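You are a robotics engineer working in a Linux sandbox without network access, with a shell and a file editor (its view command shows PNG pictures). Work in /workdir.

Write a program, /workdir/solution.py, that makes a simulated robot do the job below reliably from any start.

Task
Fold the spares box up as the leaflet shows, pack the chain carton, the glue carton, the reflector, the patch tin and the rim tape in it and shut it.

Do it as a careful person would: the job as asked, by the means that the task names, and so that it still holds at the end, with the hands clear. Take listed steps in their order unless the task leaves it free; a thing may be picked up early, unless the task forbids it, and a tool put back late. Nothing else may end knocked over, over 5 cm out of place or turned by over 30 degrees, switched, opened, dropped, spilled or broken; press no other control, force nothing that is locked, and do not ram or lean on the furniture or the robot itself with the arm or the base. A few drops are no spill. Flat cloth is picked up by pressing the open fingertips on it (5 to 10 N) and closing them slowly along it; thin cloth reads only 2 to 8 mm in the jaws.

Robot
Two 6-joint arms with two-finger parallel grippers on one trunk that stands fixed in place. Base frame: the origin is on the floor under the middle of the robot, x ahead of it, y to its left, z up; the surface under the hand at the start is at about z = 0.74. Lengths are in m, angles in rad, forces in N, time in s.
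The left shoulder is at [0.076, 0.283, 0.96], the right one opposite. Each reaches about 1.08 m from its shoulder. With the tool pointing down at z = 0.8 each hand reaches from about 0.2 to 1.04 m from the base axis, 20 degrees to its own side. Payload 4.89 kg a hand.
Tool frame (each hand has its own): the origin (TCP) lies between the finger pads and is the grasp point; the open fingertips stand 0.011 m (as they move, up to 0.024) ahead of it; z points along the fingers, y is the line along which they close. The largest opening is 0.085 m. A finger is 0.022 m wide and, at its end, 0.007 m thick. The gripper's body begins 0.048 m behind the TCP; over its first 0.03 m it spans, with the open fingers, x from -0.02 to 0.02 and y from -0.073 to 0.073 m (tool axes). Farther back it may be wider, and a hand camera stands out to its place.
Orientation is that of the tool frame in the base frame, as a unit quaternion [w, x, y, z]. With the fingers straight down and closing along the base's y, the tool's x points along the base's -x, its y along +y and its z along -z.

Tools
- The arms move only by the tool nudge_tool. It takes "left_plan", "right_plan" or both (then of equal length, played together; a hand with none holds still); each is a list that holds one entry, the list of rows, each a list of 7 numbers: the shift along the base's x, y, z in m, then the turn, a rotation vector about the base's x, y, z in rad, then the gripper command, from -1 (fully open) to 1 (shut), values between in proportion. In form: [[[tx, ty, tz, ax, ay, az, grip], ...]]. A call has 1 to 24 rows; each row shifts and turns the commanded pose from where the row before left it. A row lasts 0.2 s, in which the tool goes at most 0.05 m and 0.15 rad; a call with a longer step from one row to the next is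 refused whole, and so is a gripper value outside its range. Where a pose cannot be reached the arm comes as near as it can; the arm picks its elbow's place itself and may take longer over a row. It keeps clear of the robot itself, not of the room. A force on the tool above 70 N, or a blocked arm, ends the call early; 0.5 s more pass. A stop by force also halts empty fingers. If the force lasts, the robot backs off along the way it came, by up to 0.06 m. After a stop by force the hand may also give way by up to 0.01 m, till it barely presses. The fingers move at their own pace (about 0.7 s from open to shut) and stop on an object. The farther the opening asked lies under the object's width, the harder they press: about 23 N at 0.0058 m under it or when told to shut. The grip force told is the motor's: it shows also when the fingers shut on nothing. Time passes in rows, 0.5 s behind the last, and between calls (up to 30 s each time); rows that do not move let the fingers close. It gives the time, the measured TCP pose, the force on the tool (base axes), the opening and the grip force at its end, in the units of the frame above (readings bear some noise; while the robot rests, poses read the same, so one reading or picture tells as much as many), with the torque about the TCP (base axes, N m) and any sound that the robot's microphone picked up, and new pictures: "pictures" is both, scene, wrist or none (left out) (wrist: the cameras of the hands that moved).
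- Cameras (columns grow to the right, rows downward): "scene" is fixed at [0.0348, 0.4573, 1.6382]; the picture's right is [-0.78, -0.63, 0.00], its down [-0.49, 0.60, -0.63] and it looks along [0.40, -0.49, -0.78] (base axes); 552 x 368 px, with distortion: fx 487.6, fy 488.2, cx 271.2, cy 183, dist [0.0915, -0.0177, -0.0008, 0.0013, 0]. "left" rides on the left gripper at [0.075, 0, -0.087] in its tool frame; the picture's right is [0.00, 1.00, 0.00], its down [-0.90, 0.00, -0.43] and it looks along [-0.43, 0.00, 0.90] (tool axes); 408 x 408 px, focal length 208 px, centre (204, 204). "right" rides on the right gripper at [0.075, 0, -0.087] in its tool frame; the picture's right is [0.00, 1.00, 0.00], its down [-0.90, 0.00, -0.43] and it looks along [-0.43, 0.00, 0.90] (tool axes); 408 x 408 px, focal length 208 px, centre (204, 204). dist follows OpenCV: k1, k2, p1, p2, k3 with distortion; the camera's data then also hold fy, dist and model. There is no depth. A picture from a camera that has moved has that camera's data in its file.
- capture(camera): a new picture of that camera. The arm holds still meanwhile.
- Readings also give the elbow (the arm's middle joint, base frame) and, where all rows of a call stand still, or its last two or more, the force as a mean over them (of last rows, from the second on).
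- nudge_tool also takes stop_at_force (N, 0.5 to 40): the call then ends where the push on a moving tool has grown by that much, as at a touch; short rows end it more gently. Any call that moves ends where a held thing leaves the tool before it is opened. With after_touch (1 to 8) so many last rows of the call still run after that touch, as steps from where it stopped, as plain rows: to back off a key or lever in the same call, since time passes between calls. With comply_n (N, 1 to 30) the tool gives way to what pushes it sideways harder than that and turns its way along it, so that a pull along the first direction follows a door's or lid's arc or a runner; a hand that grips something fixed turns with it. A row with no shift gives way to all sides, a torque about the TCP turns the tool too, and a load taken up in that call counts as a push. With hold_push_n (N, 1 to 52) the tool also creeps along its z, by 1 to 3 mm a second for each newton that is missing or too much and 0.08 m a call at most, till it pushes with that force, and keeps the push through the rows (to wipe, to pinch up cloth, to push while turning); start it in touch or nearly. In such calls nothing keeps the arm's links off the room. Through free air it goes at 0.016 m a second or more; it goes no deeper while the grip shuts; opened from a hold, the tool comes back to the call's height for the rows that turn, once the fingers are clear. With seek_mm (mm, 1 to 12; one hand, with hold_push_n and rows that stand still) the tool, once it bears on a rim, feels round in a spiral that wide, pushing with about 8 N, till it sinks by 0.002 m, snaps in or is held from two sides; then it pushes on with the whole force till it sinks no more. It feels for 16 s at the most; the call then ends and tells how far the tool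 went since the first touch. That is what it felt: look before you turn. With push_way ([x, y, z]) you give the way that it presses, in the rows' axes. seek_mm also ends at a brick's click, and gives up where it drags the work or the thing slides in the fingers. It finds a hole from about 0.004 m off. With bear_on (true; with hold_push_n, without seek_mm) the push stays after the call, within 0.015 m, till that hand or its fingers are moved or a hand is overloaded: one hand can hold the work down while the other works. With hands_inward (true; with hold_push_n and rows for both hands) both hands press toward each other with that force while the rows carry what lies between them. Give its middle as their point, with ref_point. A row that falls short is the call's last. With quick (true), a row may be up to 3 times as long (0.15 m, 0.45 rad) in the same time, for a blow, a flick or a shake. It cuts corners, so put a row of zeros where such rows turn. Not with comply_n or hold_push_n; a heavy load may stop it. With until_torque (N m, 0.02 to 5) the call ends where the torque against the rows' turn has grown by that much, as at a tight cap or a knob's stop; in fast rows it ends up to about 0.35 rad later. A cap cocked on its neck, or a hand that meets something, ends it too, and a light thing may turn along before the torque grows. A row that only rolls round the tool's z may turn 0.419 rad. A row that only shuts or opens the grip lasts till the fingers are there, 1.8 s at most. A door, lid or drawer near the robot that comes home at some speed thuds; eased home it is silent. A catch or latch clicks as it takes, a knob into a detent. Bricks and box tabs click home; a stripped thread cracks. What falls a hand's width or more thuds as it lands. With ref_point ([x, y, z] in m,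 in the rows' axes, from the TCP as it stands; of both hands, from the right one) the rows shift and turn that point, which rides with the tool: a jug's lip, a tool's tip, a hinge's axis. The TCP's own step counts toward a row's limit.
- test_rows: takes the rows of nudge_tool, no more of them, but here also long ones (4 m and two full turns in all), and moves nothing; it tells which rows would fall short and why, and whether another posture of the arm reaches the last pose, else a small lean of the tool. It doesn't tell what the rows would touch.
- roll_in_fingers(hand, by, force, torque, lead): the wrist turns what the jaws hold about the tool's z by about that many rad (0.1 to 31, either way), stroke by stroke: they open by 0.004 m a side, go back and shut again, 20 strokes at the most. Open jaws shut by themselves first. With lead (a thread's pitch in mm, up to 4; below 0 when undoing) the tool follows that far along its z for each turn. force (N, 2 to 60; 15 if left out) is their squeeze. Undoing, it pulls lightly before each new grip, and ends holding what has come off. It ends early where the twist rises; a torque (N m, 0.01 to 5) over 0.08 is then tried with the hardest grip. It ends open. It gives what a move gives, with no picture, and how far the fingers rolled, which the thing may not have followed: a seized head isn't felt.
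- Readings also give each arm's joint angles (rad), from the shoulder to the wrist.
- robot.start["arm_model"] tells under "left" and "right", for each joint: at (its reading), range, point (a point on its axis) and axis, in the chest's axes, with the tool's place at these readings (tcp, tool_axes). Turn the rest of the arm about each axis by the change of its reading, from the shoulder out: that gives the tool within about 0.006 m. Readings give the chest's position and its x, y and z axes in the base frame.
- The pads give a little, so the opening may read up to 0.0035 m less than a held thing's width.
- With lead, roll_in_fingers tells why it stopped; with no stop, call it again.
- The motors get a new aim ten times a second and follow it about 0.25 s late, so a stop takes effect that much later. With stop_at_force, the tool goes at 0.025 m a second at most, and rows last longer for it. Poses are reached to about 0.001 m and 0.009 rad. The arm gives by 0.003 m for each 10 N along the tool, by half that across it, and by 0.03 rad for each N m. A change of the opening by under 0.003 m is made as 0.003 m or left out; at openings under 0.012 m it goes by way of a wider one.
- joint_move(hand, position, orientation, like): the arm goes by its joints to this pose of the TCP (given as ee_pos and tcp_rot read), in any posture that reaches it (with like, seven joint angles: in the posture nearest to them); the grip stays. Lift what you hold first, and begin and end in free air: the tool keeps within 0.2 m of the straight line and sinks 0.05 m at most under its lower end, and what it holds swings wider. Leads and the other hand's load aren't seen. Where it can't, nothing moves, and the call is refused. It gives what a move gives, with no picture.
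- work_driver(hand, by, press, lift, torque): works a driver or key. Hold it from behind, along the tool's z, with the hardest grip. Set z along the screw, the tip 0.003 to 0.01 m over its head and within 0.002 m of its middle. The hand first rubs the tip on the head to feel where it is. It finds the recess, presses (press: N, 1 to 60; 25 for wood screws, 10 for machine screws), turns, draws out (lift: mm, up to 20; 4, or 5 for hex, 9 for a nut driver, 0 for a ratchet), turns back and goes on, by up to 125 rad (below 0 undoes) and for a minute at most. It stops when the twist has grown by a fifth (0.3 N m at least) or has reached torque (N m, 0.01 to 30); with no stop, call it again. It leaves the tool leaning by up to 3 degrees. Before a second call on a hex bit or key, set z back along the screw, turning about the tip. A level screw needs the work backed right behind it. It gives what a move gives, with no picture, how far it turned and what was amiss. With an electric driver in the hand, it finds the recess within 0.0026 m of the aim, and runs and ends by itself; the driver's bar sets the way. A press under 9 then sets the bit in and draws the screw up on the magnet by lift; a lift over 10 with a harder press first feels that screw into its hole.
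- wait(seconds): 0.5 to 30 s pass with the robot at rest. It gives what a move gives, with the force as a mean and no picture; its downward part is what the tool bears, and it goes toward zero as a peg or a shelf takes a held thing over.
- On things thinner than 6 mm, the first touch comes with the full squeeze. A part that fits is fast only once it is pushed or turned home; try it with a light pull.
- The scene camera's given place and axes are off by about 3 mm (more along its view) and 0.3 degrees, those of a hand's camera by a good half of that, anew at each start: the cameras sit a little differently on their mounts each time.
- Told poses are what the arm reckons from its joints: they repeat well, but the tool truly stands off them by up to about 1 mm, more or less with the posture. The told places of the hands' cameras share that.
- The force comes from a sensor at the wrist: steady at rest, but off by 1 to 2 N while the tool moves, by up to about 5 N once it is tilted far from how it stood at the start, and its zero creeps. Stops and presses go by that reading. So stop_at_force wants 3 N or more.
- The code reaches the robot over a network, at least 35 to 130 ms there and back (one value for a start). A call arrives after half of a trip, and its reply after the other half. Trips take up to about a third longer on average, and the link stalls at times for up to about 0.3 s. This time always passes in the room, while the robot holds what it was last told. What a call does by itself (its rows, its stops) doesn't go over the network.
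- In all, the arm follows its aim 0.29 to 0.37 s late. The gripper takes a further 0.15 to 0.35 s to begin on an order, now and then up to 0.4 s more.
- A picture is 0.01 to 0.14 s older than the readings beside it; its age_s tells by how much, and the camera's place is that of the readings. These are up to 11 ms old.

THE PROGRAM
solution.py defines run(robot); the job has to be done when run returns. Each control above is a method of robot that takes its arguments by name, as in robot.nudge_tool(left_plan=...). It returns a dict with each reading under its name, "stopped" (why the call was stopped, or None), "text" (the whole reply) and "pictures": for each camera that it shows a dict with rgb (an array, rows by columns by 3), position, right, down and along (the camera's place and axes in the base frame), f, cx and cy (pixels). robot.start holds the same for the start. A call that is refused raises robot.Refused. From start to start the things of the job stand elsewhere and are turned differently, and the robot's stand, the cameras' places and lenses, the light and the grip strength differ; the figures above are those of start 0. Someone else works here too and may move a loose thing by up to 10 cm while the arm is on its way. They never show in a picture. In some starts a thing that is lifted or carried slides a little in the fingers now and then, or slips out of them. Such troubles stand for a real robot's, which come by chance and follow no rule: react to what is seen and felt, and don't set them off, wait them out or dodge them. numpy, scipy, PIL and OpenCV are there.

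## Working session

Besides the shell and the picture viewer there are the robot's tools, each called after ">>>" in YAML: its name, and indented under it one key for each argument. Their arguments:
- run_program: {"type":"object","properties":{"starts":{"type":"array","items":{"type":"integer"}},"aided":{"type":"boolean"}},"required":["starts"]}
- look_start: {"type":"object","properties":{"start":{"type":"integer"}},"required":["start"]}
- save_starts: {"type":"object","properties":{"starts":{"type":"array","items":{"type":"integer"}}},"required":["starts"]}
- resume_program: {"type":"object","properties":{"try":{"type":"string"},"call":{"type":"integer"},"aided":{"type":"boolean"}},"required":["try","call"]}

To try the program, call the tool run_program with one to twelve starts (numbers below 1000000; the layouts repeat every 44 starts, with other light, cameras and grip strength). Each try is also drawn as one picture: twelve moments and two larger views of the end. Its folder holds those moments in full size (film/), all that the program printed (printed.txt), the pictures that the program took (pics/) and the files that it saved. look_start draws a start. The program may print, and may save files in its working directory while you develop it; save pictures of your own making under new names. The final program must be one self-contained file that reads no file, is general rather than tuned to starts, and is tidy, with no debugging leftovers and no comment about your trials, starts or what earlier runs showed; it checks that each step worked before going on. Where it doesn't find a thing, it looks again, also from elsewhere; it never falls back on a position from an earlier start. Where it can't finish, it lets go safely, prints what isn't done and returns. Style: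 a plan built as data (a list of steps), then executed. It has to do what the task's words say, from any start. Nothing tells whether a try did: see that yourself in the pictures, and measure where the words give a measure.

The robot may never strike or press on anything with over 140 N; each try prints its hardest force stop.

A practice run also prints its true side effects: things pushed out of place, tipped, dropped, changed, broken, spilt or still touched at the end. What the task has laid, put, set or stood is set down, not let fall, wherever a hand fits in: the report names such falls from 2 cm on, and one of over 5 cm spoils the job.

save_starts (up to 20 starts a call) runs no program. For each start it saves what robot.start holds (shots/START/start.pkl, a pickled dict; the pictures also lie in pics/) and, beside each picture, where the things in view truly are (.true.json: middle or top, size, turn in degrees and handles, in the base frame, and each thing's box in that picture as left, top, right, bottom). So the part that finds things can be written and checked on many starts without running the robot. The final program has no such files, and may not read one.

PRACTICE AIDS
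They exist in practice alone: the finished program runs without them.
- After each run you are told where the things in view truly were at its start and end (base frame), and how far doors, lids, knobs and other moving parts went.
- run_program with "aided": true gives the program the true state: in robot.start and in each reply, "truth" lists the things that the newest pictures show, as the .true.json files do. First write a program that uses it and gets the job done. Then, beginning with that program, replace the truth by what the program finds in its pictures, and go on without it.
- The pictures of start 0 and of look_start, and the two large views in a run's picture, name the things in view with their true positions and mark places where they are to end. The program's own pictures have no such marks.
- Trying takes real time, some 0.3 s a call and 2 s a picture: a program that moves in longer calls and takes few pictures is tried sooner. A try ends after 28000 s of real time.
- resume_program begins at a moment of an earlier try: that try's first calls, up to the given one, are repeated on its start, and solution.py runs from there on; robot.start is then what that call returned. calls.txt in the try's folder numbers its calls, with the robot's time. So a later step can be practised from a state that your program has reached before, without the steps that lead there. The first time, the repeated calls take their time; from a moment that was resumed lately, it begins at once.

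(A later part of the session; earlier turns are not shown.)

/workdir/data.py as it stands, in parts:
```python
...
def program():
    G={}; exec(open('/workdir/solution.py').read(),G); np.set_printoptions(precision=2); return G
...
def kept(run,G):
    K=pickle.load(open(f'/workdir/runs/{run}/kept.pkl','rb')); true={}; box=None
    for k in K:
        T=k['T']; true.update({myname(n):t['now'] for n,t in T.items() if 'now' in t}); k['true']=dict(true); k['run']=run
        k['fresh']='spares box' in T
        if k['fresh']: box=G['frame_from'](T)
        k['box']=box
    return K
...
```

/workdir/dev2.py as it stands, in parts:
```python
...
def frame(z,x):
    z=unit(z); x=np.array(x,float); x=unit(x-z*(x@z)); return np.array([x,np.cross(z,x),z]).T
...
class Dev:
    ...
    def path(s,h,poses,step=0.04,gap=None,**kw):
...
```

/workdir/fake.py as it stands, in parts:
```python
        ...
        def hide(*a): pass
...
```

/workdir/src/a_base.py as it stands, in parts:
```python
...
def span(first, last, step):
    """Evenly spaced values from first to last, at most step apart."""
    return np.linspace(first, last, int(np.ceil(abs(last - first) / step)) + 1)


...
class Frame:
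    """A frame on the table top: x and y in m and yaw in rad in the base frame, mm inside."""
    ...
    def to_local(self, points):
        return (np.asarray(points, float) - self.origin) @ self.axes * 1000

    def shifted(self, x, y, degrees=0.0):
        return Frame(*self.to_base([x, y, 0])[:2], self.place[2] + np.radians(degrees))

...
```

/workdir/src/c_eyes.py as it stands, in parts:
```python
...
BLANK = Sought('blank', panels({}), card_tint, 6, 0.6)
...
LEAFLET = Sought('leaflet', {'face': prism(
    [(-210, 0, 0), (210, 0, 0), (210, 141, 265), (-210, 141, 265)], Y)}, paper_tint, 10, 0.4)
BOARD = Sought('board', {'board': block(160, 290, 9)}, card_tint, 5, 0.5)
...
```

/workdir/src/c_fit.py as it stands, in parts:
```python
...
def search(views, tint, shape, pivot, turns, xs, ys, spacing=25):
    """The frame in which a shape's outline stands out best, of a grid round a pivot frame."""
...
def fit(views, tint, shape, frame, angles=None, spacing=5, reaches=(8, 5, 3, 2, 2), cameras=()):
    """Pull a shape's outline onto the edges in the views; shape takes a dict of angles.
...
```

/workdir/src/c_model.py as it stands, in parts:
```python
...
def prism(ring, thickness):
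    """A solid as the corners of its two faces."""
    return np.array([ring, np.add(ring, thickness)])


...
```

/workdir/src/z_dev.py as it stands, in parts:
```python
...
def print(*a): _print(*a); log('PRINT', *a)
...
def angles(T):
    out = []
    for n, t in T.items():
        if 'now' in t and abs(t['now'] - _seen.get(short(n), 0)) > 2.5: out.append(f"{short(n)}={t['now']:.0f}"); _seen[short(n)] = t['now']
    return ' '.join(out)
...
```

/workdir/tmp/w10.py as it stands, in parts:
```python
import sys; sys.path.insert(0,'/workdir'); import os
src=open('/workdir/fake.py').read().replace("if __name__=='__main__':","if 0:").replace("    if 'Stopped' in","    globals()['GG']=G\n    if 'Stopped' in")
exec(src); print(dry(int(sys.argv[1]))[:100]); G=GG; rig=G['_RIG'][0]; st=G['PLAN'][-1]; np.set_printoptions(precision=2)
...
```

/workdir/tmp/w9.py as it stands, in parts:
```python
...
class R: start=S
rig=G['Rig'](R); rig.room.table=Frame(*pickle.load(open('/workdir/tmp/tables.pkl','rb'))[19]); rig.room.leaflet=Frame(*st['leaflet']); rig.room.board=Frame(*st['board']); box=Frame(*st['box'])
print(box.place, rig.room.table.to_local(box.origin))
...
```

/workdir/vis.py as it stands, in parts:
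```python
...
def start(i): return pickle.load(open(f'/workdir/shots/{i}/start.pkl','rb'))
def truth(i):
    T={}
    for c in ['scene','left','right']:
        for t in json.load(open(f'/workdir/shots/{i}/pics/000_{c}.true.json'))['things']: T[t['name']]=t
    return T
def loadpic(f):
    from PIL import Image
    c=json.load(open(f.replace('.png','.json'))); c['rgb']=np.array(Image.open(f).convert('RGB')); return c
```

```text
truly, at the start (base frame, m): spares box middle [0.434, -0.179, 0.741], turned 171.0 degrees; chain carton middle [0.416, 0.178, 0.76], turned 94.0 degrees; spares box inside top [0.434, -0.181, 0.743], turned 171.0 degrees; glue carton middle [0.486, 0.183, 0.759], turned 87.0 degrees; reflector middle [0.55, 0.138, 0.758], turned 96.0 degrees; patch tin middle [0.567, 0.225, 0.758], turned 101.0 degrees; rim tape middle [0.628, 0.151, 0.757], turned 91.0 degrees; spares box left side middle [0.561, -0.2, 0.741], turned to 0.0 degrees (shut 90.0, open 0.0); box leaflet middle [0.733, -0.17, 0.873], turned -94.0 degrees; spares box left back ear middle [0.541, -0.316, 0.741], turned to 0.0 degrees (shut 90.0, open 0.0); spares box back wall middle [0.415, -0.296, 0.741], turned to -0.0 degrees (shut 90.0, open 0.0); spares box left front ear middle [0.579, -0.084, 0.741], turned to -0.0 degrees (shut 90.0, open 0.0); spares box front wall middle [0.453, -0.062, 0.741], turned to -0.0 degrees (shut 90.0, open 0.0); spares board middle [0.528, 0.18, 0.744], turned 91.0 degrees; spares box wall top middle [0.458, -0.033, 0.741], turned to -0.0 degrees (shut 90.0, open 0.0); spares box left lid wing middle [0.512, -0.43, 0.741], turned to 0.0 degrees (shut 90.0, open 0.0)
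truly, at the end (base frame, m): spares box middle [0.434, -0.179, 0.741], turned 171.0 degrees; chain carton middle [0.416, 0.178, 0.76], turned 94.0 degrees; spares box inside top [0.434, -0.181, 0.743], turned 171.0 degrees; glue carton middle [0.486, 0.183, 0.759], turned 87.0 degrees; reflector middle [0.55, 0.138, 0.758], turned 96.0 degrees; patch tin middle [0.567, 0.225, 0.758], turned 101.0 degrees; rim tape middle [0.628, 0.151, 0.757], turned 91.0 degrees; spares board middle [0.528, 0.18, 0.744], turned 91.0 degrees; spares box inner wall middle [0.463, -0.004, 0.741], turned to -0.0 degrees (shut 90.0, open 0.0); spares box right front ear middle [0.327, -0.042, 0.741], turned to -0.0 degrees (shut 90.0, open 0.0); spares box wall top middle [0.458, -0.033, 0.741], turned to -0.0 degrees (shut 90.0, open 0.0); spares box lid flap middle [0.379, -0.514, 0.741], turned to 0.0 degrees (shut 90.0, open 0.0); spares box front wall middle [0.453, -0.062, 0.741], turned to -0.0 degrees (shut 90.0, open 0.0); spares box lid middle [0.397, -0.407, 0.741], turned to 0.0 degrees (shut 90.0, open 0.0); spares box right lid wing middle [0.28, -0.392, 0.741], turned to 0.0 degrees (shut 90.0, open 0.0); spares box left lid wing middle [0.512, -0.43, 0.741], turned to 0.0 degrees (shut 90.0, open 0.0)
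truly, parts that move: spares box left side turns from 90 (shut) to 0 (open) degrees: 0 at the start, 0 to 0 on the way, 0 at the end; spares box left back ear turns from 90 (shut) to 0 (open) degrees: 0 at the start, 0 to 0 on the way, 0 at the end; spares box back wall turns from 90 (shut) to 0 (open) degrees: -0 at the start, -0 to -0 on the way, -0 at the end; spares box left front ear turns from 90 (shut) to 0 (open) degrees: -0 at the start, -0 to -0 on the way, -0 at the end; spares box front wall turns from 90 (shut) to 0 (open) degrees: -0 at the start, -0 to -0 on the way, -0 at the end; spares box wall top turns from 90 (shut) to 0 (open) degrees: -0 at the start, -0 to -0 on the way, -0 at the end; spares box left lid wing turns from 90 (shut) to 0 (open) degrees: 0 at the start, 0 to 0 on the way, 0 at the end; spares box right side turns from 90 (shut) to 0 (open) degrees: 0 at the start, 0 to 0 on the way, 0 at the end
Stopped, as the rim tape is nowhere to be seen. Not done: fold the near side up; fold the far side up; fold the far back ear in; fold the far front ear in; fold the near back ear in; fold the near front ear in; fold the front wall up; fold the wall top over and the inner wall down; fold the back wall up; pack the chain carton; pack the glue carton; pack the reflector; pack the patch tin; pack the rim tape; fold the far wing up; fold the near wing up; fold the flap up; lift the lid; shut the lid

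start 66: the program ran to its end; ended at 57 s after 20 calls; force stops 0; side effects: none; picture: runs/048_start66/film.png
truly, at the start (base frame, m): spares box middle [0.419, -0.101, 0.741], turned 162.0 degrees; chain carton middle [0.347, 0.223, 0.76], turned 153.0 degrees; spares box inside top [0.418, -0.103, 0.743], turned 162.0 degrees; glue carton middle [0.379, 0.285, 0.759], turned 146.0 degrees; reflector middle [0.45, 0.318, 0.758], turned 155.0 degrees; patch tin middle [0.383, 0.377, 0.758], turned 160.0 degrees; rim tape middle [0.478, 0.392, 0.757], turned 150.0 degrees; box leaflet middle [0.702, -0.012, 0.873], turned -97.0 degrees; spares box left front ear middle [0.577, -0.03, 0.741], turned to -0.0 degrees (shut 90.0, open 0.0); spares box left side middle [0.54, -0.142, 0.741], turned to 0.0 degrees (shut 90.0, open 0.0); spares box front wall middle [0.456, 0.011, 0.741], turned to -0.0 degrees (shut 90.0, open 0.0); spares box wall top middle [0.465, 0.039, 0.741], turned to -0.0 degrees (shut 90.0, open 0.0); spares box inner wall middle [0.475, 0.067, 0.741], turned to -0.0 degrees (shut 90.0, open 0.0); spares board middle [0.403, 0.32, 0.744], turned 150.0 degrees; spares box left back ear middle [0.503, -0.253, 0.741], turned to 0.0 degrees (shut 90.0, open 0.0); spares box right front ear middle [0.334, 0.051, 0.741], turned to -0.0 degrees (shut 90.0, open 0.0)
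truly, at the end (base frame, m): spares box middle [0.419, -0.101, 0.741], turned 162.0 degrees; chain carton middle [0.347, 0.223, 0.76], turned 153.0 degrees; spares box inside top [0.418, -0.103, 0.743], turned 162.0 degrees; glue carton middle [0.379, 0.285, 0.759], turned 146.0 degrees; reflector middle [0.45, 0.318, 0.758], turned 155.0 degrees; patch tin middle [0.383, 0.377, 0.758], turned 160.0 degrees; rim tape middle [0.478, 0.392, 0.757], turned 150.0 degrees; spares board middle [0.403, 0.32, 0.744], turned 150.0 degrees; spares box lid flap middle [0.312, -0.424, 0.741], turned to 0.0 degrees (shut 90.0, open 0.0); spares box left lid wing middle [0.457, -0.361, 0.741], turned to 0.0 degrees (shut 90.0, open 0.0); spares box lid middle [0.346, -0.321, 0.741], turned to 0.0 degrees (shut 90.0, open 0.0)
truly, parts that move: spares box left front ear turns from 90 (shut) to 0 (open) degrees: -0 at the start, -0 to -0 on the way, -0 at the end; spares box left side turns from 90 (shut) to 0 (open) degrees: 0 at the start, 0 to 0 on the way, 0 at the end; spares box front wall turns from 90 (shut) to 0 (open) degrees: -0 at the start, -0 to -0 on the way, -0 at the end; spares box wall top turns from 90 (shut) to 0 (open) degrees: -0 at the start, -0 to -0 on the way, -0 at the end; spares box inner wall turns from 90 (shut) to 0 (open) degrees: -0 at the start, -0 to -0 on the way, -0 at the end; spares box left back ear turns from 90 (shut) to 0 (open) degrees: 0 at the start, 0 to 0 on the way, 0 at the end; spares box right front ear turns from 90 (shut) to 0 (open) degrees: -0 at the start, -0 to -0 on the way, -0 at the end; spares box back wall turns from 90 (shut) to 0 (open) degrees: -0 at the start, -0 to -0 on the way, -0 at the end
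Stopped, as the table is nowhere to be seen. Not done: fold the near side up; fold the far side up; fold the far back ear in; fold the far front ear in; fold the near back ear in; fold the near front ear in; fold the front wall up; fold the wall top over and the inner wall down; fold the back wall up; pack the chain carton; pack the glue carton; pack the reflector; pack the patch tin; pack the rim tape; fold the far wing up; fold the near wing up; fold the flap up; lift the lid; shut the lid

start 67: the program ran to its end; ended at 48 s after 17 calls; force stops 0; side effects: none; picture: runs/048_start67/film.png
truly, at the start (base frame, m): spares box middle [0.509, -0.221, 0.741], turned 157.0 degrees; chain carton middle [0.588, 0.228, 0.76], turned 61.0 degrees; spares box inside top [0.508, -0.223, 0.743], turned 157.0 degrees; glue carton middle [0.649, 0.194, 0.759], turned 54.0 degrees; reflector middle [0.679, 0.121, 0.758], turned 63.0 degrees; patch tin middle [0.741, 0.184, 0.758], turned 68.0 degrees; rim tape middle [0.751, 0.089, 0.757], turned 58.0 degrees; spares box front wall middle [0.556, -0.113, 0.741], turned to -0.0 degrees (shut 90.0, open 0.0); spares box wall top middle [0.568, -0.085, 0.741], turned to -0.0 degrees (shut 90.0, open 0.0); spares box inner wall middle [0.58, -0.058, 0.741], turned to 0.0 degrees (shut 90.0, open 0.0); spares box left front ear middle [0.673, -0.164, 0.741], turned to -0.0 degrees (shut 90.0, open 0.0); spares box right front ear middle [0.438, -0.062, 0.741], turned to -0.0 degrees (shut 90.0, open 0.0); spares box left side middle [0.626, -0.272, 0.741], turned to -0.0 degrees (shut 90.0, open 0.0); spares board middle [0.683, 0.168, 0.744], turned 58.0 degrees; spares box right side middle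 [0.391, -0.17, 0.741], turned to 0.0 degrees (shut 90.0, open 0.0); box leaflet middle [0.81, -0.22, 0.873], turned -91.0 degrees
truly, at the end (base frame, m): spares box middle [0.509, -0.221, 0.741], turned 157.0 degrees; chain carton middle [0.588, 0.228, 0.76], turned 61.0 degrees; spares box inside top [0.508, -0.223, 0.743], turned 157.0 degrees; glue carton middle [0.649, 0.194, 0.759], turned 54.0 degrees; reflector middle [0.679, 0.121, 0.758], turned 63.0 degrees; patch tin middle [0.741, 0.184, 0.758], turned 68.0 degrees; rim tape middle [0.751, 0.089, 0.757], turned 58.0 degrees; spares box lid flap middle [0.374, -0.533, 0.741], turned to 0.0 degrees (shut 90.0, open 0.0); spares box lid middle [0.417, -0.433, 0.741], turned to -0.0 degrees (shut 90.0, open 0.0); spares box right lid wing middle [0.307, -0.389, 0.741], turned to 0.0 degrees (shut 90.0, open 0.0); spares box left lid wing middle [0.523, -0.483, 0.741], turned to 0.0 degrees (shut 90.0, open 0.0); spares box back wall middle [0.462, -0.33, 0.741], turned to -0.0 degrees (shut 90.0, open 0.0)
truly, parts that move: spares box front wall turns from 90 (shut) to 0 (open) degrees: -0 at the start, -0 to -0 on the way, -0 at the end; spares box wall top turns from 90 (shut) to 0 (open) degrees: -0 at the start, -0 to -0 on the way, -0 at the end; spares box inner wall turns from 90 (shut) to 0 (open) degrees: 0 at the start, 0 to 0 on the way, 0 at the end; spares box left front ear turns from 90 (shut) to 0 (open) degrees: -0 at the start, -0 to -0 on the way, -0 at the end; spares box right front ear turns from 90 (shut) to 0 (open) degrees: -0 at the start, -0 to -0 on the way, -0 at the end; spares box left side turns from 90 (shut) to 0 (open) degrees: -0 at the start, -0 to -0 on the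 way, -0 at the end; spares box right side turns from 90 (shut) to 0 (open) degrees: 0 at the start, 0 to 0 on the way, 0 at the end; spares box back wall turns from 90 (shut) to 0 (open) degrees: -0 at the start, -0 to -0 on the way, -0 at the end
Stopped, as the table is nowhere to be seen. Not done: fold the near side up; fold the far side up; fold the far back ear in; fold the far front ear in; fold the near back ear in; fold the near front ear in; fold the front wall up; fold the wall top over and the inner wall down; fold the back wall up; pack the chain carton; pack the glue carton; pack the reflector; pack the patch tin; pack the rim tape; fold the far wing up; fold the near wing up; fold the flap up; lift the lid; shut the lid

start 69: the program ran to its end; ended at 64 s after 28 calls; force stops 0; side effects: none; picture: runs/048_start69/film.png
truly, at the start (base frame, m): spares box middle [0.412, -0.235, 0.741], turned 168.0 degrees; chain carton middle [0.547, 0.326, 0.76], turned 22.0 degrees; spares box inside top [0.411, -0.236, 0.743], turned 168.0 degrees; glue carton middle [0.574, 0.261, 0.759], turned 15.0 degrees; reflector middle [0.551, 0.186, 0.758], turned 24.0 degrees; patch tin middle [0.64, 0.198, 0.758], turned 29.0 degrees; rim tape middle [0.589, 0.116, 0.757], turned 19.0 degrees; spares board middle [0.584, 0.221, 0.744], turned 19.0 degrees; spares box left front ear middle [0.562, -0.147, 0.741], turned to -0.0 degrees (shut 90.0, open 0.0); box leaflet middle [0.749, -0.185, 0.873], turned -84.0 degrees; spares box wall top middle [0.443, -0.09, 0.741], turned to -0.0 degrees (shut 90.0, open 0.0); spares box inner wall middle [0.45, -0.061, 0.741], turned to -0.0 degrees (shut 90.0, open 0.0); spares box front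 wall middle [0.437, -0.119, 0.741], turned to -0.0 degrees (shut 90.0, open 0.0); spares box left side middle [0.537, -0.262, 0.741], turned to 0.0 degrees (shut 90.0, open 0.0); inner tube box middle [0.74, 0.55, 0.692], turned -97.0 degrees; spares box right front ear middle [0.312, -0.092, 0.741], turned to -0.0 degrees (shut 90.0, open 0.0)
truly, at the end (base frame, m): spares box middle [0.412, -0.235, 0.741], turned 168.0 degrees; chain carton middle [0.547, 0.326, 0.76], turned 22.0 degrees; spares box inside top [0.411, -0.236, 0.743], turned 168.0 degrees; glue carton middle [0.574, 0.261, 0.759], turned 15.0 degrees; reflector middle [0.551, 0.186, 0.758], turned 24.0 degrees; patch tin middle [0.64, 0.198, 0.758], turned 29.0 degrees; rim tape middle [0.589, 0.116, 0.757], turned 19.0 degrees; spares board middle [0.584, 0.221, 0.744], turned 19.0 degrees; spares box lid flap middle [0.339, -0.567, 0.741], turned to 0.0 degrees (shut 90.0, open 0.0); spares box lid middle [0.362, -0.461, 0.741], turned to 0.0 degrees (shut 90.0, open 0.0); spares box right lid wing middle [0.246, -0.439, 0.741], turned to 0.0 degrees (shut 90.0, open 0.0); spares box left lid wing middle [0.476, -0.489, 0.741], turned to 0.0 degrees (shut 90.0, open 0.0); spares box inner wall middle [0.45, -0.061, 0.741], turned to -0.0 degrees (shut 90.0, open 0.0); spares box back wall middle [0.386, -0.35, 0.741], turned to -0.0 degrees (shut 90.0, open 0.0); spares box wall top middle [0.443, -0.09, 0.741], turned to -0.0 degrees (shut 90.0, open 0.0); spares box right back ear middle [0.261, -0.322, 0.741], turned to 0.0 degrees (shut 90.0, open 0.0)
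truly, parts that move: spares box left front ear turns from 90 (shut) to 0 (open) degrees: -0 at the start, -0 to -0 on the way, -0 at the end; spares box wall top turns from 90 (shut) to 0 (open) degrees: -0 at the start, -0 to -0 on the way, -0 at the end; spares box inner wall turns from 90 (shut) to 0 (open) degrees: -0 at the start, -0 to -0 on the way, -0 at the end; spares box front wall turns from 90 (shut) to 0 (open) degrees: -0 at the start, -0 to -0 on the way, -0 at the end; spares box left side turns from 90 (shut) to 0 (open) degrees: 0 at the start, 0 to 0 on the way, 0 at the end; spares box right front ear turns from 90 (shut) to 0 (open) degrees: -0 at the start, -0 to -0 on the way, -0 at the end; spares box left back ear turns from 90 (shut) to 0 (open) degrees: 0 at the start, 0 to 0 on the way, 0 at the end; spares box right side turns from 90 (shut) to 0 (open) degrees: 0 at the start, 0 to 0 on the way, 0 at the end
Stopped, as LAST. Not done: fold the near side up; fold the far side up; fold the far back ear in; fold the far front ear in; fold the near back ear in; fold the near front ear in; fold the front wall up; fold the wall top over and the inner wall down; fold the back wall up; pack the chain carton; pack the glue carton; pack the reflector; pack the patch tin; pack the rim tape; fold the far wing up; fold the near wing up; fold the flap up; lift the lid; shut the lid

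start 70: the program ran to its end; ended at 48 s after 17 calls; force stops 0; side effects: none; picture: runs/048_start70/film.png
truly, at the start (base frame, m): spares box middle [0.458, -0.136, 0.741], turned -174.0 degrees; chain carton middle [0.686, 0.212, 0.76], turned -95.0 degrees; spares box inside top [0.458, -0.138, 0.743], turned -174.0 degrees; glue carton middle [0.617, 0.217, 0.759], turned -102.0 degrees; reflector middle [0.56, 0.272, 0.758], turned -93.0 degrees; patch tin middle [0.53, 0.188, 0.758], turned -88.0 degrees; rim tape middle [0.481, 0.271, 0.757], turned -98.0 degrees; box leaflet middle [0.732, -0.11, 0.873], turned -85.0 degrees; spares board middle [0.576, 0.227, 0.744], turned -98.0 degrees; spares box left side middle [0.585, -0.122, 0.741], turned to 0.0 degrees (shut 90.0, open 0.0); spares box left front ear middle [0.572, -0.006, 0.741], turned to -0.0 degrees (shut 90.0, open 0.0); spares box front wall middle [0.445, -0.019, 0.741], turned to -0.0 degrees (shut 90.0, open 0.0); spares box left back ear middle [0.598, -0.239, 0.741], turned to 0.0 degrees (shut 90.0, open 0.0); spares box wall top middle [0.442, 0.011, 0.741], turned to -0.0 degrees (shut 90.0, open 0.0); spares box back wall middle [0.47, -0.254, 0.741], turned to -0.0 degrees (shut 90.0, open 0.0); spares box inner wall middle [0.438, 0.04, 0.741], turned to -0.0 degrees (shut 90.0, open 0.0)
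truly, at the end (base frame, m): spares box middle [0.458, -0.136, 0.741], turned -174.0 degrees; chain carton middle [0.686, 0.212, 0.76], turned -95.0 degrees; spares box inside top [0.458, -0.138, 0.743], turned -174.0 degrees; glue carton middle [0.617, 0.217, 0.759], turned -102.0 degrees; reflector middle [0.56, 0.272, 0.758], turned -93.0 degrees; patch tin middle [0.53, 0.188, 0.758], turned -88.0 degrees; rim tape middle [0.481, 0.271, 0.757], turned -98.0 degrees; spares box lid flap middle [0.494, -0.474, 0.741], turned to 0.0 degrees (shut 90.0, open 0.0); spares box right lid wing middle [0.366, -0.382, 0.741], turned to 0.0 degrees (shut 90.0, open 0.0); spares box lid middle [0.483, -0.366, 0.741], turned to 0.0 degrees (shut 90.0, open 0.0)
truly, parts that move: spares box left side turns from 90 (shut) to 0 (open) degrees: 0 at the start, 0 to 0 on the way, 0 at the end; spares box left front ear turns from 90 (shut) to 0 (open) degrees: -0 at the start, -0 to -0 on the way, -0 at the end; spares box front wall turns from 90 (shut) to 0 (open) degrees: -0 at the start, -0 to -0 on the way, -0 at the end; spares box left back ear turns from 90 (shut) to 0 (open) degrees: 0 at the start, 0 to 0 on the way, 0 at the end; spares box wall top turns from 90 (shut) to 0 (open) degrees: -0 at the start, -0 to -0 on the way, -0 at the end; spares box back wall turns from 90 (shut) to 0 (open) degrees: -0 at the start, -0 to -0 on the way, -0 at the end; spares box inner wall turns from 90 (shut) to 0 (open) degrees: -0 at the start, -0 to -0 on the way, -0 at the end; spares box right side turns from 90 (shut) to 0 (open) degrees: 0 at the start, 0 to 0 on the way, 0 at the end
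Stopped, as the table is nowhere to be seen. Not done: fold the near side up; fold the far side up; fold the far back ear in; fold the far front ear in; fold the near back ear in; fold the near front ear in; fold the front wall up; fold the wall top over and the inner wall down; fold the back wall up; pack the chain carton; pack the glue carton; pack the reflector; pack the patch tin; pack the rim tape; fold the far wing up; fold the near wing up; fold the flap up; lift the lid; shut the lid

start 74: the program ran to its end; ended at 47 s after 17 calls; force stops 0; side effects: none; picture: runs/048_start74/film.png
truly, at the start (base frame, m): spares box middle [0.458, 0.007, 0.741], turned 171.0 degrees; chain carton middle [0.753, 0.317, 0.76], turned -89.0 degrees; spares box inside top [0.457, 0.005, 0.743], turned 171.0 degrees; glue carton middle [0.683, 0.315, 0.759], turned -96.0 degrees; reflector middle [0.62, 0.363, 0.758], turned -87.0 degrees; patch tin middle [0.599, 0.277, 0.758], turned -82.0 degrees; rim tape middle [0.542, 0.354, 0.757], turned -92.0 degrees; box leaflet middle [0.761, -0.074, 0.873], turned -94.0 degrees; spares box left back ear middle [0.565, -0.13, 0.741], turned to 0.0 degrees (shut 90.0, open 0.0); spares box left side middle [0.584, -0.014, 0.741], turned to 0.0 degrees (shut 90.0, open 0.0); spares box left lid wing middle [0.536, -0.244, 0.741], turned to 0.0 degrees (shut 90.0, open 0.0); spares box left front ear middle [0.603, 0.102, 0.741], turned to -0.0 degrees (shut 90.0, open 0.0); spares box back wall middle [0.438, -0.11, 0.741], turned to -0.0 degrees (shut 90.0, open 0.0); spares board middle [0.641, 0.32, 0.744], turned -92.0 degrees; spares box lid middle [0.42, -0.221, 0.741], turned to 0.0 degrees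 (shut 90.0, open 0.0); spares box front wall middle [0.477, 0.124, 0.741], turned to -0.0 degrees (shut 90.0, open 0.0)
truly, at the end (base frame, m): spares box middle [0.458, 0.007, 0.741], turned 171.0 degrees; chain carton middle [0.753, 0.317, 0.76], turned -89.0 degrees; spares box inside top [0.457, 0.005, 0.743], turned 171.0 degrees; glue carton middle [0.683, 0.315, 0.759], turned -96.0 degrees; reflector middle [0.62, 0.363, 0.758], turned -87.0 degrees; patch tin middle [0.599, 0.277, 0.758], turned -82.0 degrees; rim tape middle [0.542, 0.354, 0.757], turned -92.0 degrees; spares box lid flap middle [0.403, -0.328, 0.741], turned to 0.0 degrees (shut 90.0, open 0.0); spares box right front ear middle [0.35, 0.144, 0.741], turned to -0.0 degrees (shut 90.0, open 0.0)
truly, parts that move: spares box left back ear turns from 90 (shut) to 0 (open) degrees: 0 at the start, 0 to 0 on the way, 0 at the end; spares box left side turns from 90 (shut) to 0 (open) degrees: 0 at the start, 0 to 0 on the way, 0 at the end; spares box left lid wing turns from 90 (shut) to 0 (open) degrees: 0 at the start, 0 to 0 on the way, 0 at the end; spares box left front ear turns from 90 (shut) to 0 (open) degrees: -0 at the start, -0 to -0 on the way, -0 at the end; spares box back wall turns from 90 (shut) to 0 (open) degrees: -0 at the start, -0 to -0 on the way, -0 at the end; spares box lid turns from 90 (shut) to 0 (open) degrees: 0 at the start, 0 to 0 on the way, 0 at the end; spares box front wall turns from 90 (shut) to 0 (open) degrees: -0 at the start, -0 to -0 on the way, -0 at the end; spares box wall top turns from 90 (shut) to 0 (open) degrees: -0 at the start, -0 to -0 on the way, -0 at the end
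Stopped, as the table is nowhere to be seen. Not done: fold the near side up; fold the far side up; fold the far back ear in; fold the far front ear in; fold the near back ear in; fold the near front ear in; fold the front wall up; fold the wall top over and the inner wall down; fold the back wall up; pack the chain carton; pack the glue carton; pack the reflector; pack the patch tin; pack the rim tape; fold the far wing up; fold the near wing up; fold the flap up; lift the lid; shut the lid

start 77: the program ran to its end; ended at 49 s after 17 calls; force stops 0; side effects: none; picture: runs/048_start77/film.png
truly, at the start (base frame, m): spares box middle [0.446, -0.26, 0.741], turned 168.0 degrees; chain carton middle [0.541, 0.096, 0.76], turned 85.0 degrees; spares box inside top [0.446, -0.262, 0.743], turned 168.0 degrees; glue carton middle [0.611, 0.091, 0.759], turned 78.0 degrees; reflector middle [0.669, 0.037, 0.758], turned 87.0 degrees; patch tin middle [0.698, 0.12, 0.758], turned 92.0 degrees; rim tape middle [0.748, 0.038, 0.757], turned 82.0 degrees; box leaflet middle [0.785, -0.322, 0.873], turned -79.0 degrees; spares box left side middle [0.572, -0.286, 0.741], turned to 0.0 degrees (shut 90.0, open 0.0); spares box left back ear middle [0.548, -0.401, 0.741], turned to 0.0 degrees (shut 90.0, open 0.0); spares box left front ear middle [0.596, -0.171, 0.741], turned to -0.0 degrees (shut 90.0, open 0.0); spares box left lid wing middle [0.514, -0.514, 0.741], turned to 0.0 degrees (shut 90.0, open 0.0); spares box back wall middle [0.422, -0.376, 0.741], turned to -0.0 degrees (shut 90.0, open 0.0); spares box front wall middle [0.471, -0.144, 0.741], turned to -0.0 degrees (shut 90.0, open 0.0); spares board middle [0.652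, 0.081, 0.744], turned 82.0 degrees; spares box wall top middle [0.477, -0.115, 0.741], turned to -0.0 degrees (shut 90.0, open 0.0)
truly, at the end (base frame, m): spares box middle [0.446, -0.26, 0.741], turned 168.0 degrees; chain carton middle [0.541, 0.096, 0.76], turned 85.0 degrees; spares box inside top [0.446, -0.262, 0.743], turned 168.0 degrees; glue carton middle [0.611, 0.091, 0.759], turned 78.0 degrees; reflector middle [0.669, 0.037, 0.758], turned 87.0 degrees; patch tin middle [0.698, 0.12, 0.758], turned 92.0 degrees; rim tape middle [0.748, 0.038, 0.757], turned 82.0 degrees; spares box lid flap middle [0.377, -0.592, 0.741], turned to 0.0 degrees (shut 90.0, open 0.0); spares box lid middle [0.399, -0.486, 0.741], turned to 0.0 degrees (shut 90.0, open 0.0); spares box right lid wing middle [0.283, -0.466, 0.741], turned to 0.0 degrees (shut 90.0, open 0.0); spares box left lid wing middle [0.514, -0.514, 0.741], turned to 0.0 degrees (shut 90.0, open 0.0); spares box back wall middle [0.422, -0.376, 0.741], turned to -0.0 degrees (shut 90.0, open 0.0); spares box right back ear middle [0.297, -0.349, 0.741], turned to 0.0 degrees (shut 90.0, open 0.0); spares box left back ear middle [0.548, -0.401, 0.741], turned to 0.0 degrees (shut 90.0, open 0.0)
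truly, parts that move: spares box left side turns from 90 (shut) to 0 (open) degrees: 0 at the start, 0 to 0 on the way, 0 at the end; spares box left back ear turns from 90 (shut) to 0 (open) degrees: 0 at the start, 0 to 0 on the way, 0 at the end; spares box left front ear turns from 90 (shut) to 0 (open) degrees: -0 at the start, -0 to -0 on the way, -0 at the end; spares box left lid wing turns from 90 (shut) to 0 (open) degrees: 0 at the start, 0 to 0 on the way, 0 at the end; spares box back wall turns from 90 (shut) to 0 (open) degrees: -0 at the start, -0 to -0 on the way, -0 at the end; spares box front wall turns from 90 (shut) to 0 (open) degrees: -0 at the start, -0 to -0 on the way, -0 at the end; spares box wall top turns from 90 (shut) to 0 (open) degrees: -0 at the start, -0 to -0 on the way, -0 at the end; spares box inner wall turns from 90 (shut) to 0 (open) degrees: 0 at the start, 0 to 0 on the way, 0 at the end
Stopped, as the table is nowhere to be seen. Not done: fold the near side up; fold the far side up; fold the far back ear in; fold the far front ear in; fold the near back ear in; fold the near front ear in; fold the front wall up; fold the wall top over and the inner wall down; fold the back wall up; pack the chain carton; pack the glue carton; pack the reflector; pack the patch tin; pack the rim tape; fold the far wing up; fold the near wing up; fold the flap up; lift the lid; shut the lid

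start 82: the program ran to its end; ended at 48 s after 17 calls; force stops 0; side effects: none; picture: runs/048_start82/film.png
truly, at the start (base frame, m): spares box middle [0.355, -0.115, 0.741], turned -165.0 degrees; chain carton middle [0.344, 0.187, 0.76], turned -171.0 degrees; spares box inside top [0.356, -0.117, 0.743], turned -165.0 degrees; glue carton middle [0.333, 0.256, 0.759], turned -178.0 degrees; reflector middle [0.371, 0.325, 0.758], turned -169.0 degrees; patch tin middle [0.283, 0.333, 0.758], turned -164.0 degrees; rim tape middle [0.351, 0.401, 0.757], turned -174.0 degrees; box leaflet middle [0.681, -0.039, 0.873], turned -77.0 degrees; spares box left side middle [0.479, -0.081, 0.741], turned to 0.0 degrees (shut 90.0, open 0.0); spares box left front ear middle [0.448, 0.032, 0.741], turned to -0.0 degrees (shut 90.0, open 0.0); spares box left back ear middle [0.51, -0.195, 0.741], turned to 0.0 degrees (shut 90.0, open 0.0); spares box front wall middle [0.324, -0.001, 0.741], turned to -0.0 degrees (shut 90.0, open 0.0); spares box wall top middle [0.316, 0.028, 0.741], turned to -0.0 degrees (shut 90.0, open 0.0); spares box inner wall middle [0.309, 0.056, 0.741], turned to -0.0 degrees (shut 90.0, open 0.0); spares board middle [0.332, 0.298, 0.744], turned -174.0 degrees; spares box back wall middle [0.386, -0.229, 0.741], turned to -0.0 degrees (shut 90.0, open 0.0)
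truly, at the end (base frame, m): spares box middle [0.355, -0.115, 0.741], turned -165.0 degrees; chain carton middle [0.344, 0.187, 0.76], turned -171.0 degrees; spares box inside top [0.356, -0.117, 0.743], turned -165.0 degrees; glue carton middle [0.333, 0.256, 0.759], turned -178.0 degrees; reflector middle [0.371, 0.325, 0.758], turned -169.0 degrees; patch tin middle [0.283, 0.333, 0.758], turned -164.0 degrees; rim tape middle [0.351, 0.401, 0.757], turned -174.0 degrees; spares board middle [0.332, 0.298, 0.744], turned -174.0 degrees; spares box lid flap middle [0.444, -0.443, 0.741], turned to 0.0 degrees (shut 90.0, open 0.0); spares box right lid wing middle [0.303, -0.372, 0.741], turned to 0.0 degrees (shut 90.0, open 0.0); spares box lid middle [0.416, -0.338, 0.741], turned to 0.0 degrees (shut 90.0, open 0.0)
truly, parts that move: spares box left side turns from 90 (shut) to 0 (open) degrees: 0 at the start, 0 to 0 on the way, 0 at the end; spares box left front ear turns from 90 (shut) to 0 (open) degrees: -0 at the start, -0 to -0 on the way, -0 at the end; spares box left back ear turns from 90 (shut) to 0 (open) degrees: 0 at the start, 0 to 0 on the way, 0 at the end; spares box front wall turns from 90 (shut) to 0 (open) degrees: -0 at the start, -0 to -0 on the way, -0 at the end; spares box wall top turns from 90 (shut) to 0 (open) degrees: -0 at the start, -0 to -0 on the way, -0 at the end; spares box inner wall turns from 90 (shut) to 0 (open) degrees: -0 at the start, -0 to -0 on the way, -0 at the end; spares box back wall turns from 90 (shut) to 0 (open) degrees: -0 at the start, -0 to -0 on the way, -0 at the end; spares box lid flap turns from 90 (shut) to 0 (open) degrees: 0 at the start, 0 to 0 on the way, 0 at the end
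Stopped, as the table is nowhere to be seen. Not done: fold the near side up; fold the far side up; fold the far back ear in; fold the far front ear in; fold the near back ear in; fold the near front ear in; fold the front wall up; fold the wall top over and the inner wall down; fold the back wall up; pack the chain carton; pack the glue carton; pack the reflector; pack the patch tin; pack the rim tape; fold the far wing up; fold the near wing up; fold the flap up; lift the lid; shut the lid

start 83: the program ran to its end; ended at 94 s after 37 calls; force stops 0; side effects: none; picture: runs/048_start83/film.png
truly, at the start (base frame, m): spares box middle [0.513, -0.11, 0.741], turned -177.0 degrees; chain carton middle [0.727, 0.214, 0.76], turned -89.0 degrees; spares box inside top [0.513, -0.112, 0.743], turned -177.0 degrees; glue carton middle [0.657, 0.212, 0.759], turned -96.0 degrees; reflector middle [0.595, 0.26, 0.758], turned -87.0 degrees; patch tin middle [0.574, 0.174, 0.758], turned -82.0 degrees; rim tape middle [0.516, 0.25, 0.757], turned -92.0 degrees; box leaflet middle [0.801, -0.176, 0.873], turned -88.0 degrees; spares box left side middle [0.641, -0.104, 0.741], turned to 0.0 degrees (shut 90.0, open 0.0); spares box left front ear middle [0.635, 0.014, 0.741], turned to -0.0 degrees (shut 90.0, open 0.0); spares box left back ear middle [0.647, -0.221, 0.741], turned to 0.0 degrees (shut 90.0, open 0.0); spares box front wall middle [0.508, 0.008, 0.741], turned to -0.0 degrees (shut 90.0, open 0.0); spares box back wall middle [0.519, -0.228, 0.741], turned to -0.0 degrees (shut 90.0, open 0.0); spares box wall top middle [0.506, 0.038, 0.741], turned to -0.0 degrees (shut 90.0, open 0.0); spares box inner wall middle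 [0.505, 0.067, 0.741], turned to -0.0 degrees (shut 90.0, open 0.0); spares box left lid wing middle [0.642, -0.339, 0.741], turned to 0.0 degrees (shut 90.0, open 0.0)
truly, at the end (base frame, m): spares box middle [0.513, -0.11, 0.741], turned -177.0 degrees; chain carton middle [0.727, 0.214, 0.76], turned -89.0 degrees; spares box inside top [0.513, -0.112, 0.743], turned -177.0 degrees; glue carton middle [0.657, 0.212, 0.759], turned -96.0 degrees; reflector middle [0.595, 0.26, 0.758], turned -87.0 degrees; patch tin middle [0.574, 0.174, 0.758], turned -82.0 degrees; rim tape middle [0.516, 0.25, 0.757], turned -92.0 degrees; spares board middle [0.615, 0.218, 0.744], turned -92.0 degrees; spares box inner wall middle [0.505, 0.067, 0.741], turned to -0.0 degrees (shut 90.0, open 0.0); spares box wall top middle [0.506, 0.038, 0.741], turned to -0.0 degrees (shut 90.0, open 0.0); spares box left front ear middle [0.635, 0.014, 0.741], turned to -0.0 degrees (shut 90.0, open 0.0); spares box front wall middle [0.508, 0.008, 0.741], turned to -0.0 degrees (shut 90.0, open 0.0); spares box right front ear middle [0.38, 0.001, 0.741], turned to -0.0 degrees (shut 90.0, open 0.0); spares box lid flap middle [0.529, -0.449, 0.741], turned to 0.0 degrees (shut 90.0, open 0.0); spares box right lid wing middle [0.407, -0.35, 0.741], turned to 0.0 degrees (shut 90.0, open 0.0); spares box left side middle [0.641, -0.104, 0.741], turned to 0.0 degrees (shut 90.0, open 0.0)
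truly, parts that move: spares box left side turns from 90 (shut) to 0 (open) degrees: 0 at the start, 0 to 0 on the way, 0 at the end; spares box left front ear turns from 90 (shut) to 0 (open) degrees: -0 at the start, -0 to -0 on the way, -0 at the end; spares box left back ear turns from 90 (shut) to 0 (open) degrees: 0 at the start, 0 to 0 on the way, 0 at the end; spares box front wall turns from 90 (shut) to 0 (open) degrees: -0 at the start, -0 to -0 on the way, -0 at the end; spares box back wall turns from 90 (shut) to 0 (open) degrees: -0 at the start, -0 to -0 on the way, -0 at the end; spares box wall top turns from 90 (shut) to 0 (open) degrees: -0 at the start, -0 to -0 on the way, -0 at the end; spares box inner wall turns from 90 (shut) to 0 (open) degrees: -0 at the start, -0 to -0 on the way, -0 at the end; spares box left lid wing turns from 90 (shut) to 0 (open) degrees: 0 at the start, 0 to 0 on the way, 0 at the end
Stopped, as LAST. Not done: fold the near side up; fold the far side up; fold the far back ear in; fold the far front ear in; fold the near back ear in; fold the near front ear in; fold the front wall up; fold the wall top over and the inner wall down; fold the back wall up; pack the chain carton; pack the glue carton; pack the reflector; pack the patch tin; pack the rim tape; fold the far wing up; fold the near wing up; fold the flap up; lift the lid; shut the lid
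```

```bash
cd /workdir
for s in 46 53 66 82 54 60 83; do echo "== $s"; grep -v PRINT runs/048_start$s/log.txt | sed 's/  */ /g; s/\. / /g; s/locate//' | tr '\n' ';' | cut -c1-420; echo; done; python3 - <<'E'
import glob,cv2,numpy as np
t=[]
for s in (46,66,82,74):
    for c in ('left','right'):
        f=sorted(glob.glob(f'/workdir/runs/048_start{s}/pics/*_{c}.png'))[1]; t.append(cv2.resize(cv2.imread(f),(300,300),interpolation=cv2.INTER_AREA))
cv2.imwrite('/workdir/tmp/a.png',np.vstack([np.hstack(t[0::2]),np.hstack(t[1::2])]))
E
```

```text
== 46
  5 blank ok 0.78/408 [ 531 -239 149.];  5 table NO 0.20/282 [336 440 0.];  8 table NO 0.19/461 [340 442 0.];  11 table NO 0.16/500 [341 488 0.];  14 table NO 0.13/500 [341 544 0.];  17 table NO 0.14/419 [463 515 -19.];END t 47 calls 17 look mean [0 0 0.] sd [0 0 0.] ;

== 53
  5 blank NO 0.53/359 [423 -43 175.];  8 blank ok 0.81/527 [422 -44 175.];  8 table NO 0.26/280 [271 464 1.];  11 table NO 0.19/450 [271 463 1.];  14 table NO 0.11/505 [252 393 2.];  17 table NO 0.10/440 [251 320 3.];  20 table NO 0.15/427 [276 466 -2.];END t 59 calls 20 look mean [0 0 0.] sd [0 0 0.] ;

== 66
  5 blank NO 0.54/550 [ 422 -101 161.];  8 blank ok 0.87/526 [ 417 -100 162.];  8 table NO 0.25/267 [196 622 -0.];  11 table NO 0.27/420 [194 608 -0.];  14 table NO 0.26/462 [192 296 0.];  17 table NO 0.20/388 [192 316 0.];  20 table NO 0.15/320 [190 316 1.];END t 57 calls 20 look mean [0 0 0.] sd [0 0 0.] ;

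== 82
  5 blank ok 0.80/411 [ 355 -118 195.];  5 table NO 0.23/237 [198 301 -0.];  8 table NO 0.26/419 [197 516 -0.];  11 table NO 0.23/456 [193 268 0.];  14 table NO 0.21/384 [193 268 0.];  17 table NO 0.14/275 [154 694 2.];END t 48 calls 17 look mean [0 0 0.] sd [0 0 0.] ;

== 54
  5 blank ok 0.81/510 [ 396 -203 169.];  5 table ok 0.32/255 [194 371 0.];  5 leaflet ok 0.56/261 [ 591 -275 -87.];  5 board ok 0.75/308 [524 116 55.];END t 58 calls 25 look mean [0 0 0.] sd [0 0 0.] ;

== 60
  5 blank ok 0.95/474 [ 434 -180 170.];  5 table ok 0.32/278 [243 415 0.];  5 leaflet ok 0.74/187 [ 637 -164 -94.];  5 board ok 0.62/253 [390 177 -89.];  25 patch tin NO 0.36/50 [413 176 -88.];  25 rim tape NO 0.38/69 [420 180 -95.]; sight 25 reflector [-3.7 -5.1 0.6] 1.00;  25 glue carton NO 0.42/65 [234 101 -89.];  28 patch tin NO 0.26/39 [471 158 -89.];  28 rim tape NO 0.29/69 [480 204 -76.];  28 glue carton NO 0.

== 83
  5 blank ok 0.95/184 [ 514 -109 182.];  5 table NO 0.24/278 [295 470 -0.];  8 table NO 0.25/450 [294 469 -0.];  11 table NO 0.27/487 [293 562 -0.];  14 table ok 0.31/496 [289 561 0.];  14 leaflet NO 0.20/134 [479 99 -87.];  17 leaflet ok 1.00/42 [ 712 -180 -88.];  17 board ok 0.78/175 [618 218 88.];END t 94 calls 37 look mean [0 0 0.] sd [0 0 0.] ;
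```

View /workdir/tmp/a.png

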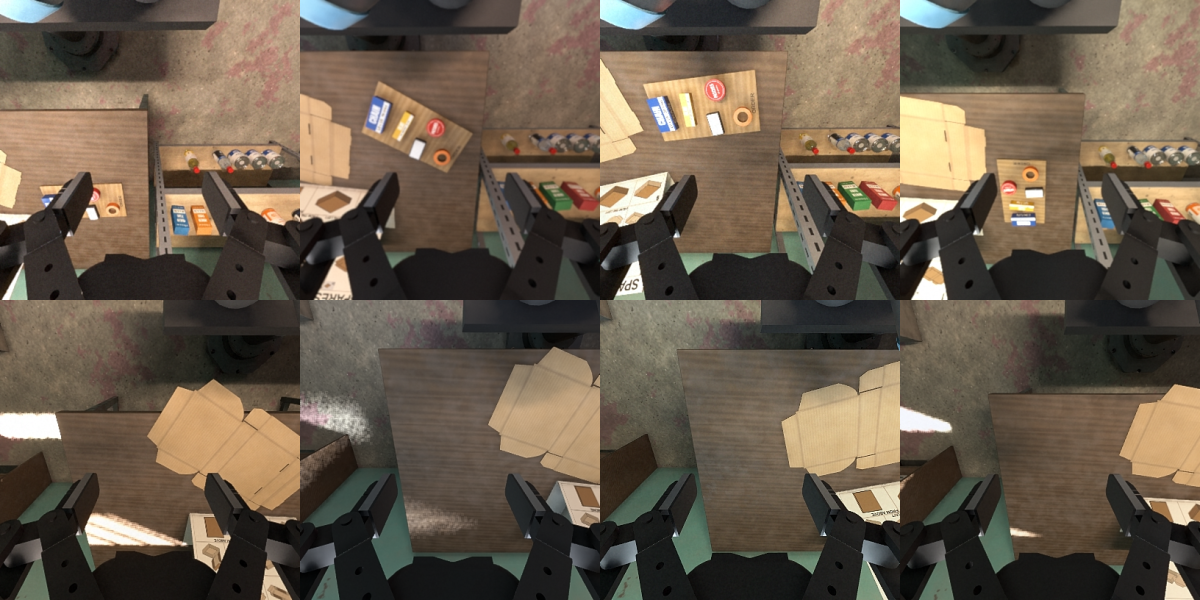

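```bash
cd /workdir && cat > rec.py <<'E'
"""views of a run from its pics/ and kept.pkl"""
import sys,json,time; sys.path.insert(0,'/workdir')
from data import *
from vis import loadpic,truth
def load(run,G,state=0):
    d=f'/workdir/runs/{run}/'; K=pickle.load(open(d+'kept.pkl','rb')); S=json.load(open(d+'states.json')); files=sorted(glob.glob(d+'pics/*.png'),key=lambda f:int(os.path.basename(f).split('_')[0]))
    files=[f for f in files if not os.path.basename(f).startswith('000')]
    for k,f in zip(K,files): assert k['hand'] in f,(k['hand'],f); k['file']=f
    def view(k,mounts=None):
        class R: start=dict(k['reading'],arm_model=S[0]['model'])
        R.start.setdefault('chest position',[0,0,0.96]); rig=G['Rig'](R)
        if mounts: rig.mounts={c:np.array(m) for c,m in mounts.items()}
        pic=loadpic(k['file']); v=G['View'](rig,k['hand'],pic); v.rgb=pic['rgb']; return v
    return K,S,view
E
cat > tmp/x1.py <<'E'
import sys; sys.path.insert(0,'/workdir')
from rec import *
G=program(); globals().update({k:G[k] for k in 'Frame fit search card_tint panels span Y X Z prism table_tint paper_tint LEAFLET BOARD BLANK'.split()})
def one(s):
    K,S,view=load(f'048_start{s}',G); V=[view(k) for k in K[:3]]; T=truth(s%44); b=G['frame_from']({k.replace('spares box ',''):v for k,v in T.items()})
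    top=lambda a:{'top':prism([(0,0,0),(0,-a['l'],0),(a['d'],-a['l'],0),(a['d'],0,0)],-Z)}; A=dict(l=1400,d=800); t=time.time()
    f=search(V[1:],table_tint,top(A),Frame(*b.place[:2],0),span(-55,55,1),span(-310,-90,10),span(350,850,10),40)
    r=fit(V[1:],table_tint,lambda a:top(A),f,spacing=10); r2=fit(V[1:],table_tint,top,f,A,spacing=10)
    o=f"{s} T{(r.frame.place*[1e3,1e3,57.3]).round()} {r.share:.2f}/{r.count} {r2.angles['l']:.0f} box{r.frame.to_local(b.origin)[:2].round()}"; tb=r.frame
    f=search(V,paper_tint,LEAFLET.shape,tb.shifted(400,-600,-90),span(-30,30,2),span(-300,300,12),span(-180,180,12),40); r=fit(V,paper_tint,lambda a:LEAFLET.shape,f,spacing=10); lf=r.frame
    o+=f" L{tb.to_local(lf.origin)[:2].round()} {r.share:.2f}/{r.count}"
    if 'box leaflet' in T: o+=f" e{(lf.to_local(T['box leaflet']['centre'])[:2]-[0,96.5]).round()}"
    for v in V: v.hide(BLANK.shape,b); v.hide(LEAFLET.shape,lf)
    sh=span(-300,300,10); f=search(V,card_tint,BOARD.shape,tb.shifted(330,-220),span(-90,87,3),sh,sh,20); r=fit(V,card_tint,lambda a:BOARD.shape,f,spacing=5)
    o+=f" B{tb.to_local(r.frame.origin)[:2].round()} {r.share:.2f}/{r.count}"
    TT={**T,**K[0]['T'],**K[1]['T']}
    if 'spares board' in TT: o+=f" e{r.frame.to_local(TT['spares board']['centre'])[:2].round()}"
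    return o.replace('. ',' ').replace('.]',']'),tb.place.tolist()
if __name__=='__main__':
    from multiprocessing import Pool
    ids=[46,53,54,60,66,67,69,70,74,77,82,83]; tabs=pickle.load(open('/workdir/tmp/tables.pkl','rb'))
    with Pool(2) as p:
        for s,(o,t) in zip(ids,p.map(one,ids)): print(' '.join(o.split())); tabs[s%44]=t
    pickle.dump(tabs,open('/workdir/tmp/tables.pkl','wb'))
E
OMP_NUM_THREADS=1 python3 tmp/x1.py
```

```text
46 T[335 416 0] 0.32/197 1399 box[ 191 -654] L[ 426 -634] 0.80/117 e[ -1 -23] B[ 344 -238] 0.78/132 e[-1 1]
53 T[272 463 1] 0.42/203 1400 box[ 145 -510] L[ 411 -654] 0.80/106 e[-2 8] B[ 352 -181] 0.89/108 e[1 1]
54 T[194 372 0] 0.51/180 1400 box[ 202 -574] L[ 396 -649] 0.56/261 e[-3 0] B[ 330 -257] 0.75/308 e[4 3]
60 T[243 469 0] 0.50/208 1400 box[ 190 -648] L[ 393 -634] 0.73/187 e[-1 -0] B[ 147 -292] 0.62/253 e[ -1 138]
66 T[196 646 -0] 0.55/185 1400 box[ 225 -746] L[ 414 -653] 0.82/158 e[-8 -3] B[ 209 -335] 0.53/357 e[-5 8]
67 T[338 544 -0] 0.35/193 1399 box[ 170 -765] L[ 385 -764] 0.59/219 e[ -3 -10] B[ 355 -378] 0.65/156 e[-3 10]
69 T[243 546 0] 0.54/200 1399 box[ 167 -782] L[ 413 -746] 0.96/79 e[-3 -4] B[412 41] 0.60/201 e[ -73 -367]
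70 T[244 648 -0] 0.48/183 1400 box[ 216 -783] L[ 385 -638] 1.00/40 e[126 -1] B[ 334 -416] 0.91/138 e[-4 1]
74 T[288 649 0] 0.49/177 1400 box[ 166 -643] L[ 387 -581] 0.56/63 e[137 -3] B[ 352 -328] 0.88/165
77 T[270 447 1] 0.37/202 1400 box[ 162 -711] L[ 409 -791] 0.94/131 e[ 2 -5] B[ 377 -373] 0.73/209 e[-1 3]
82 T[197 645 -0] 0.54/180 1400 box[ 159 -759] L[ 394 -706] 0.54/123 e[-2 -2] B[ 137 -345] 0.72/250 e[-2 -1]
83 T[295 594 -0] 0.41/174 1400 box[ 220 -703] L[ 184 -493] 0.21/131 e[287 218] B[406 74] 0.57/118 e[ -89 -449]
```

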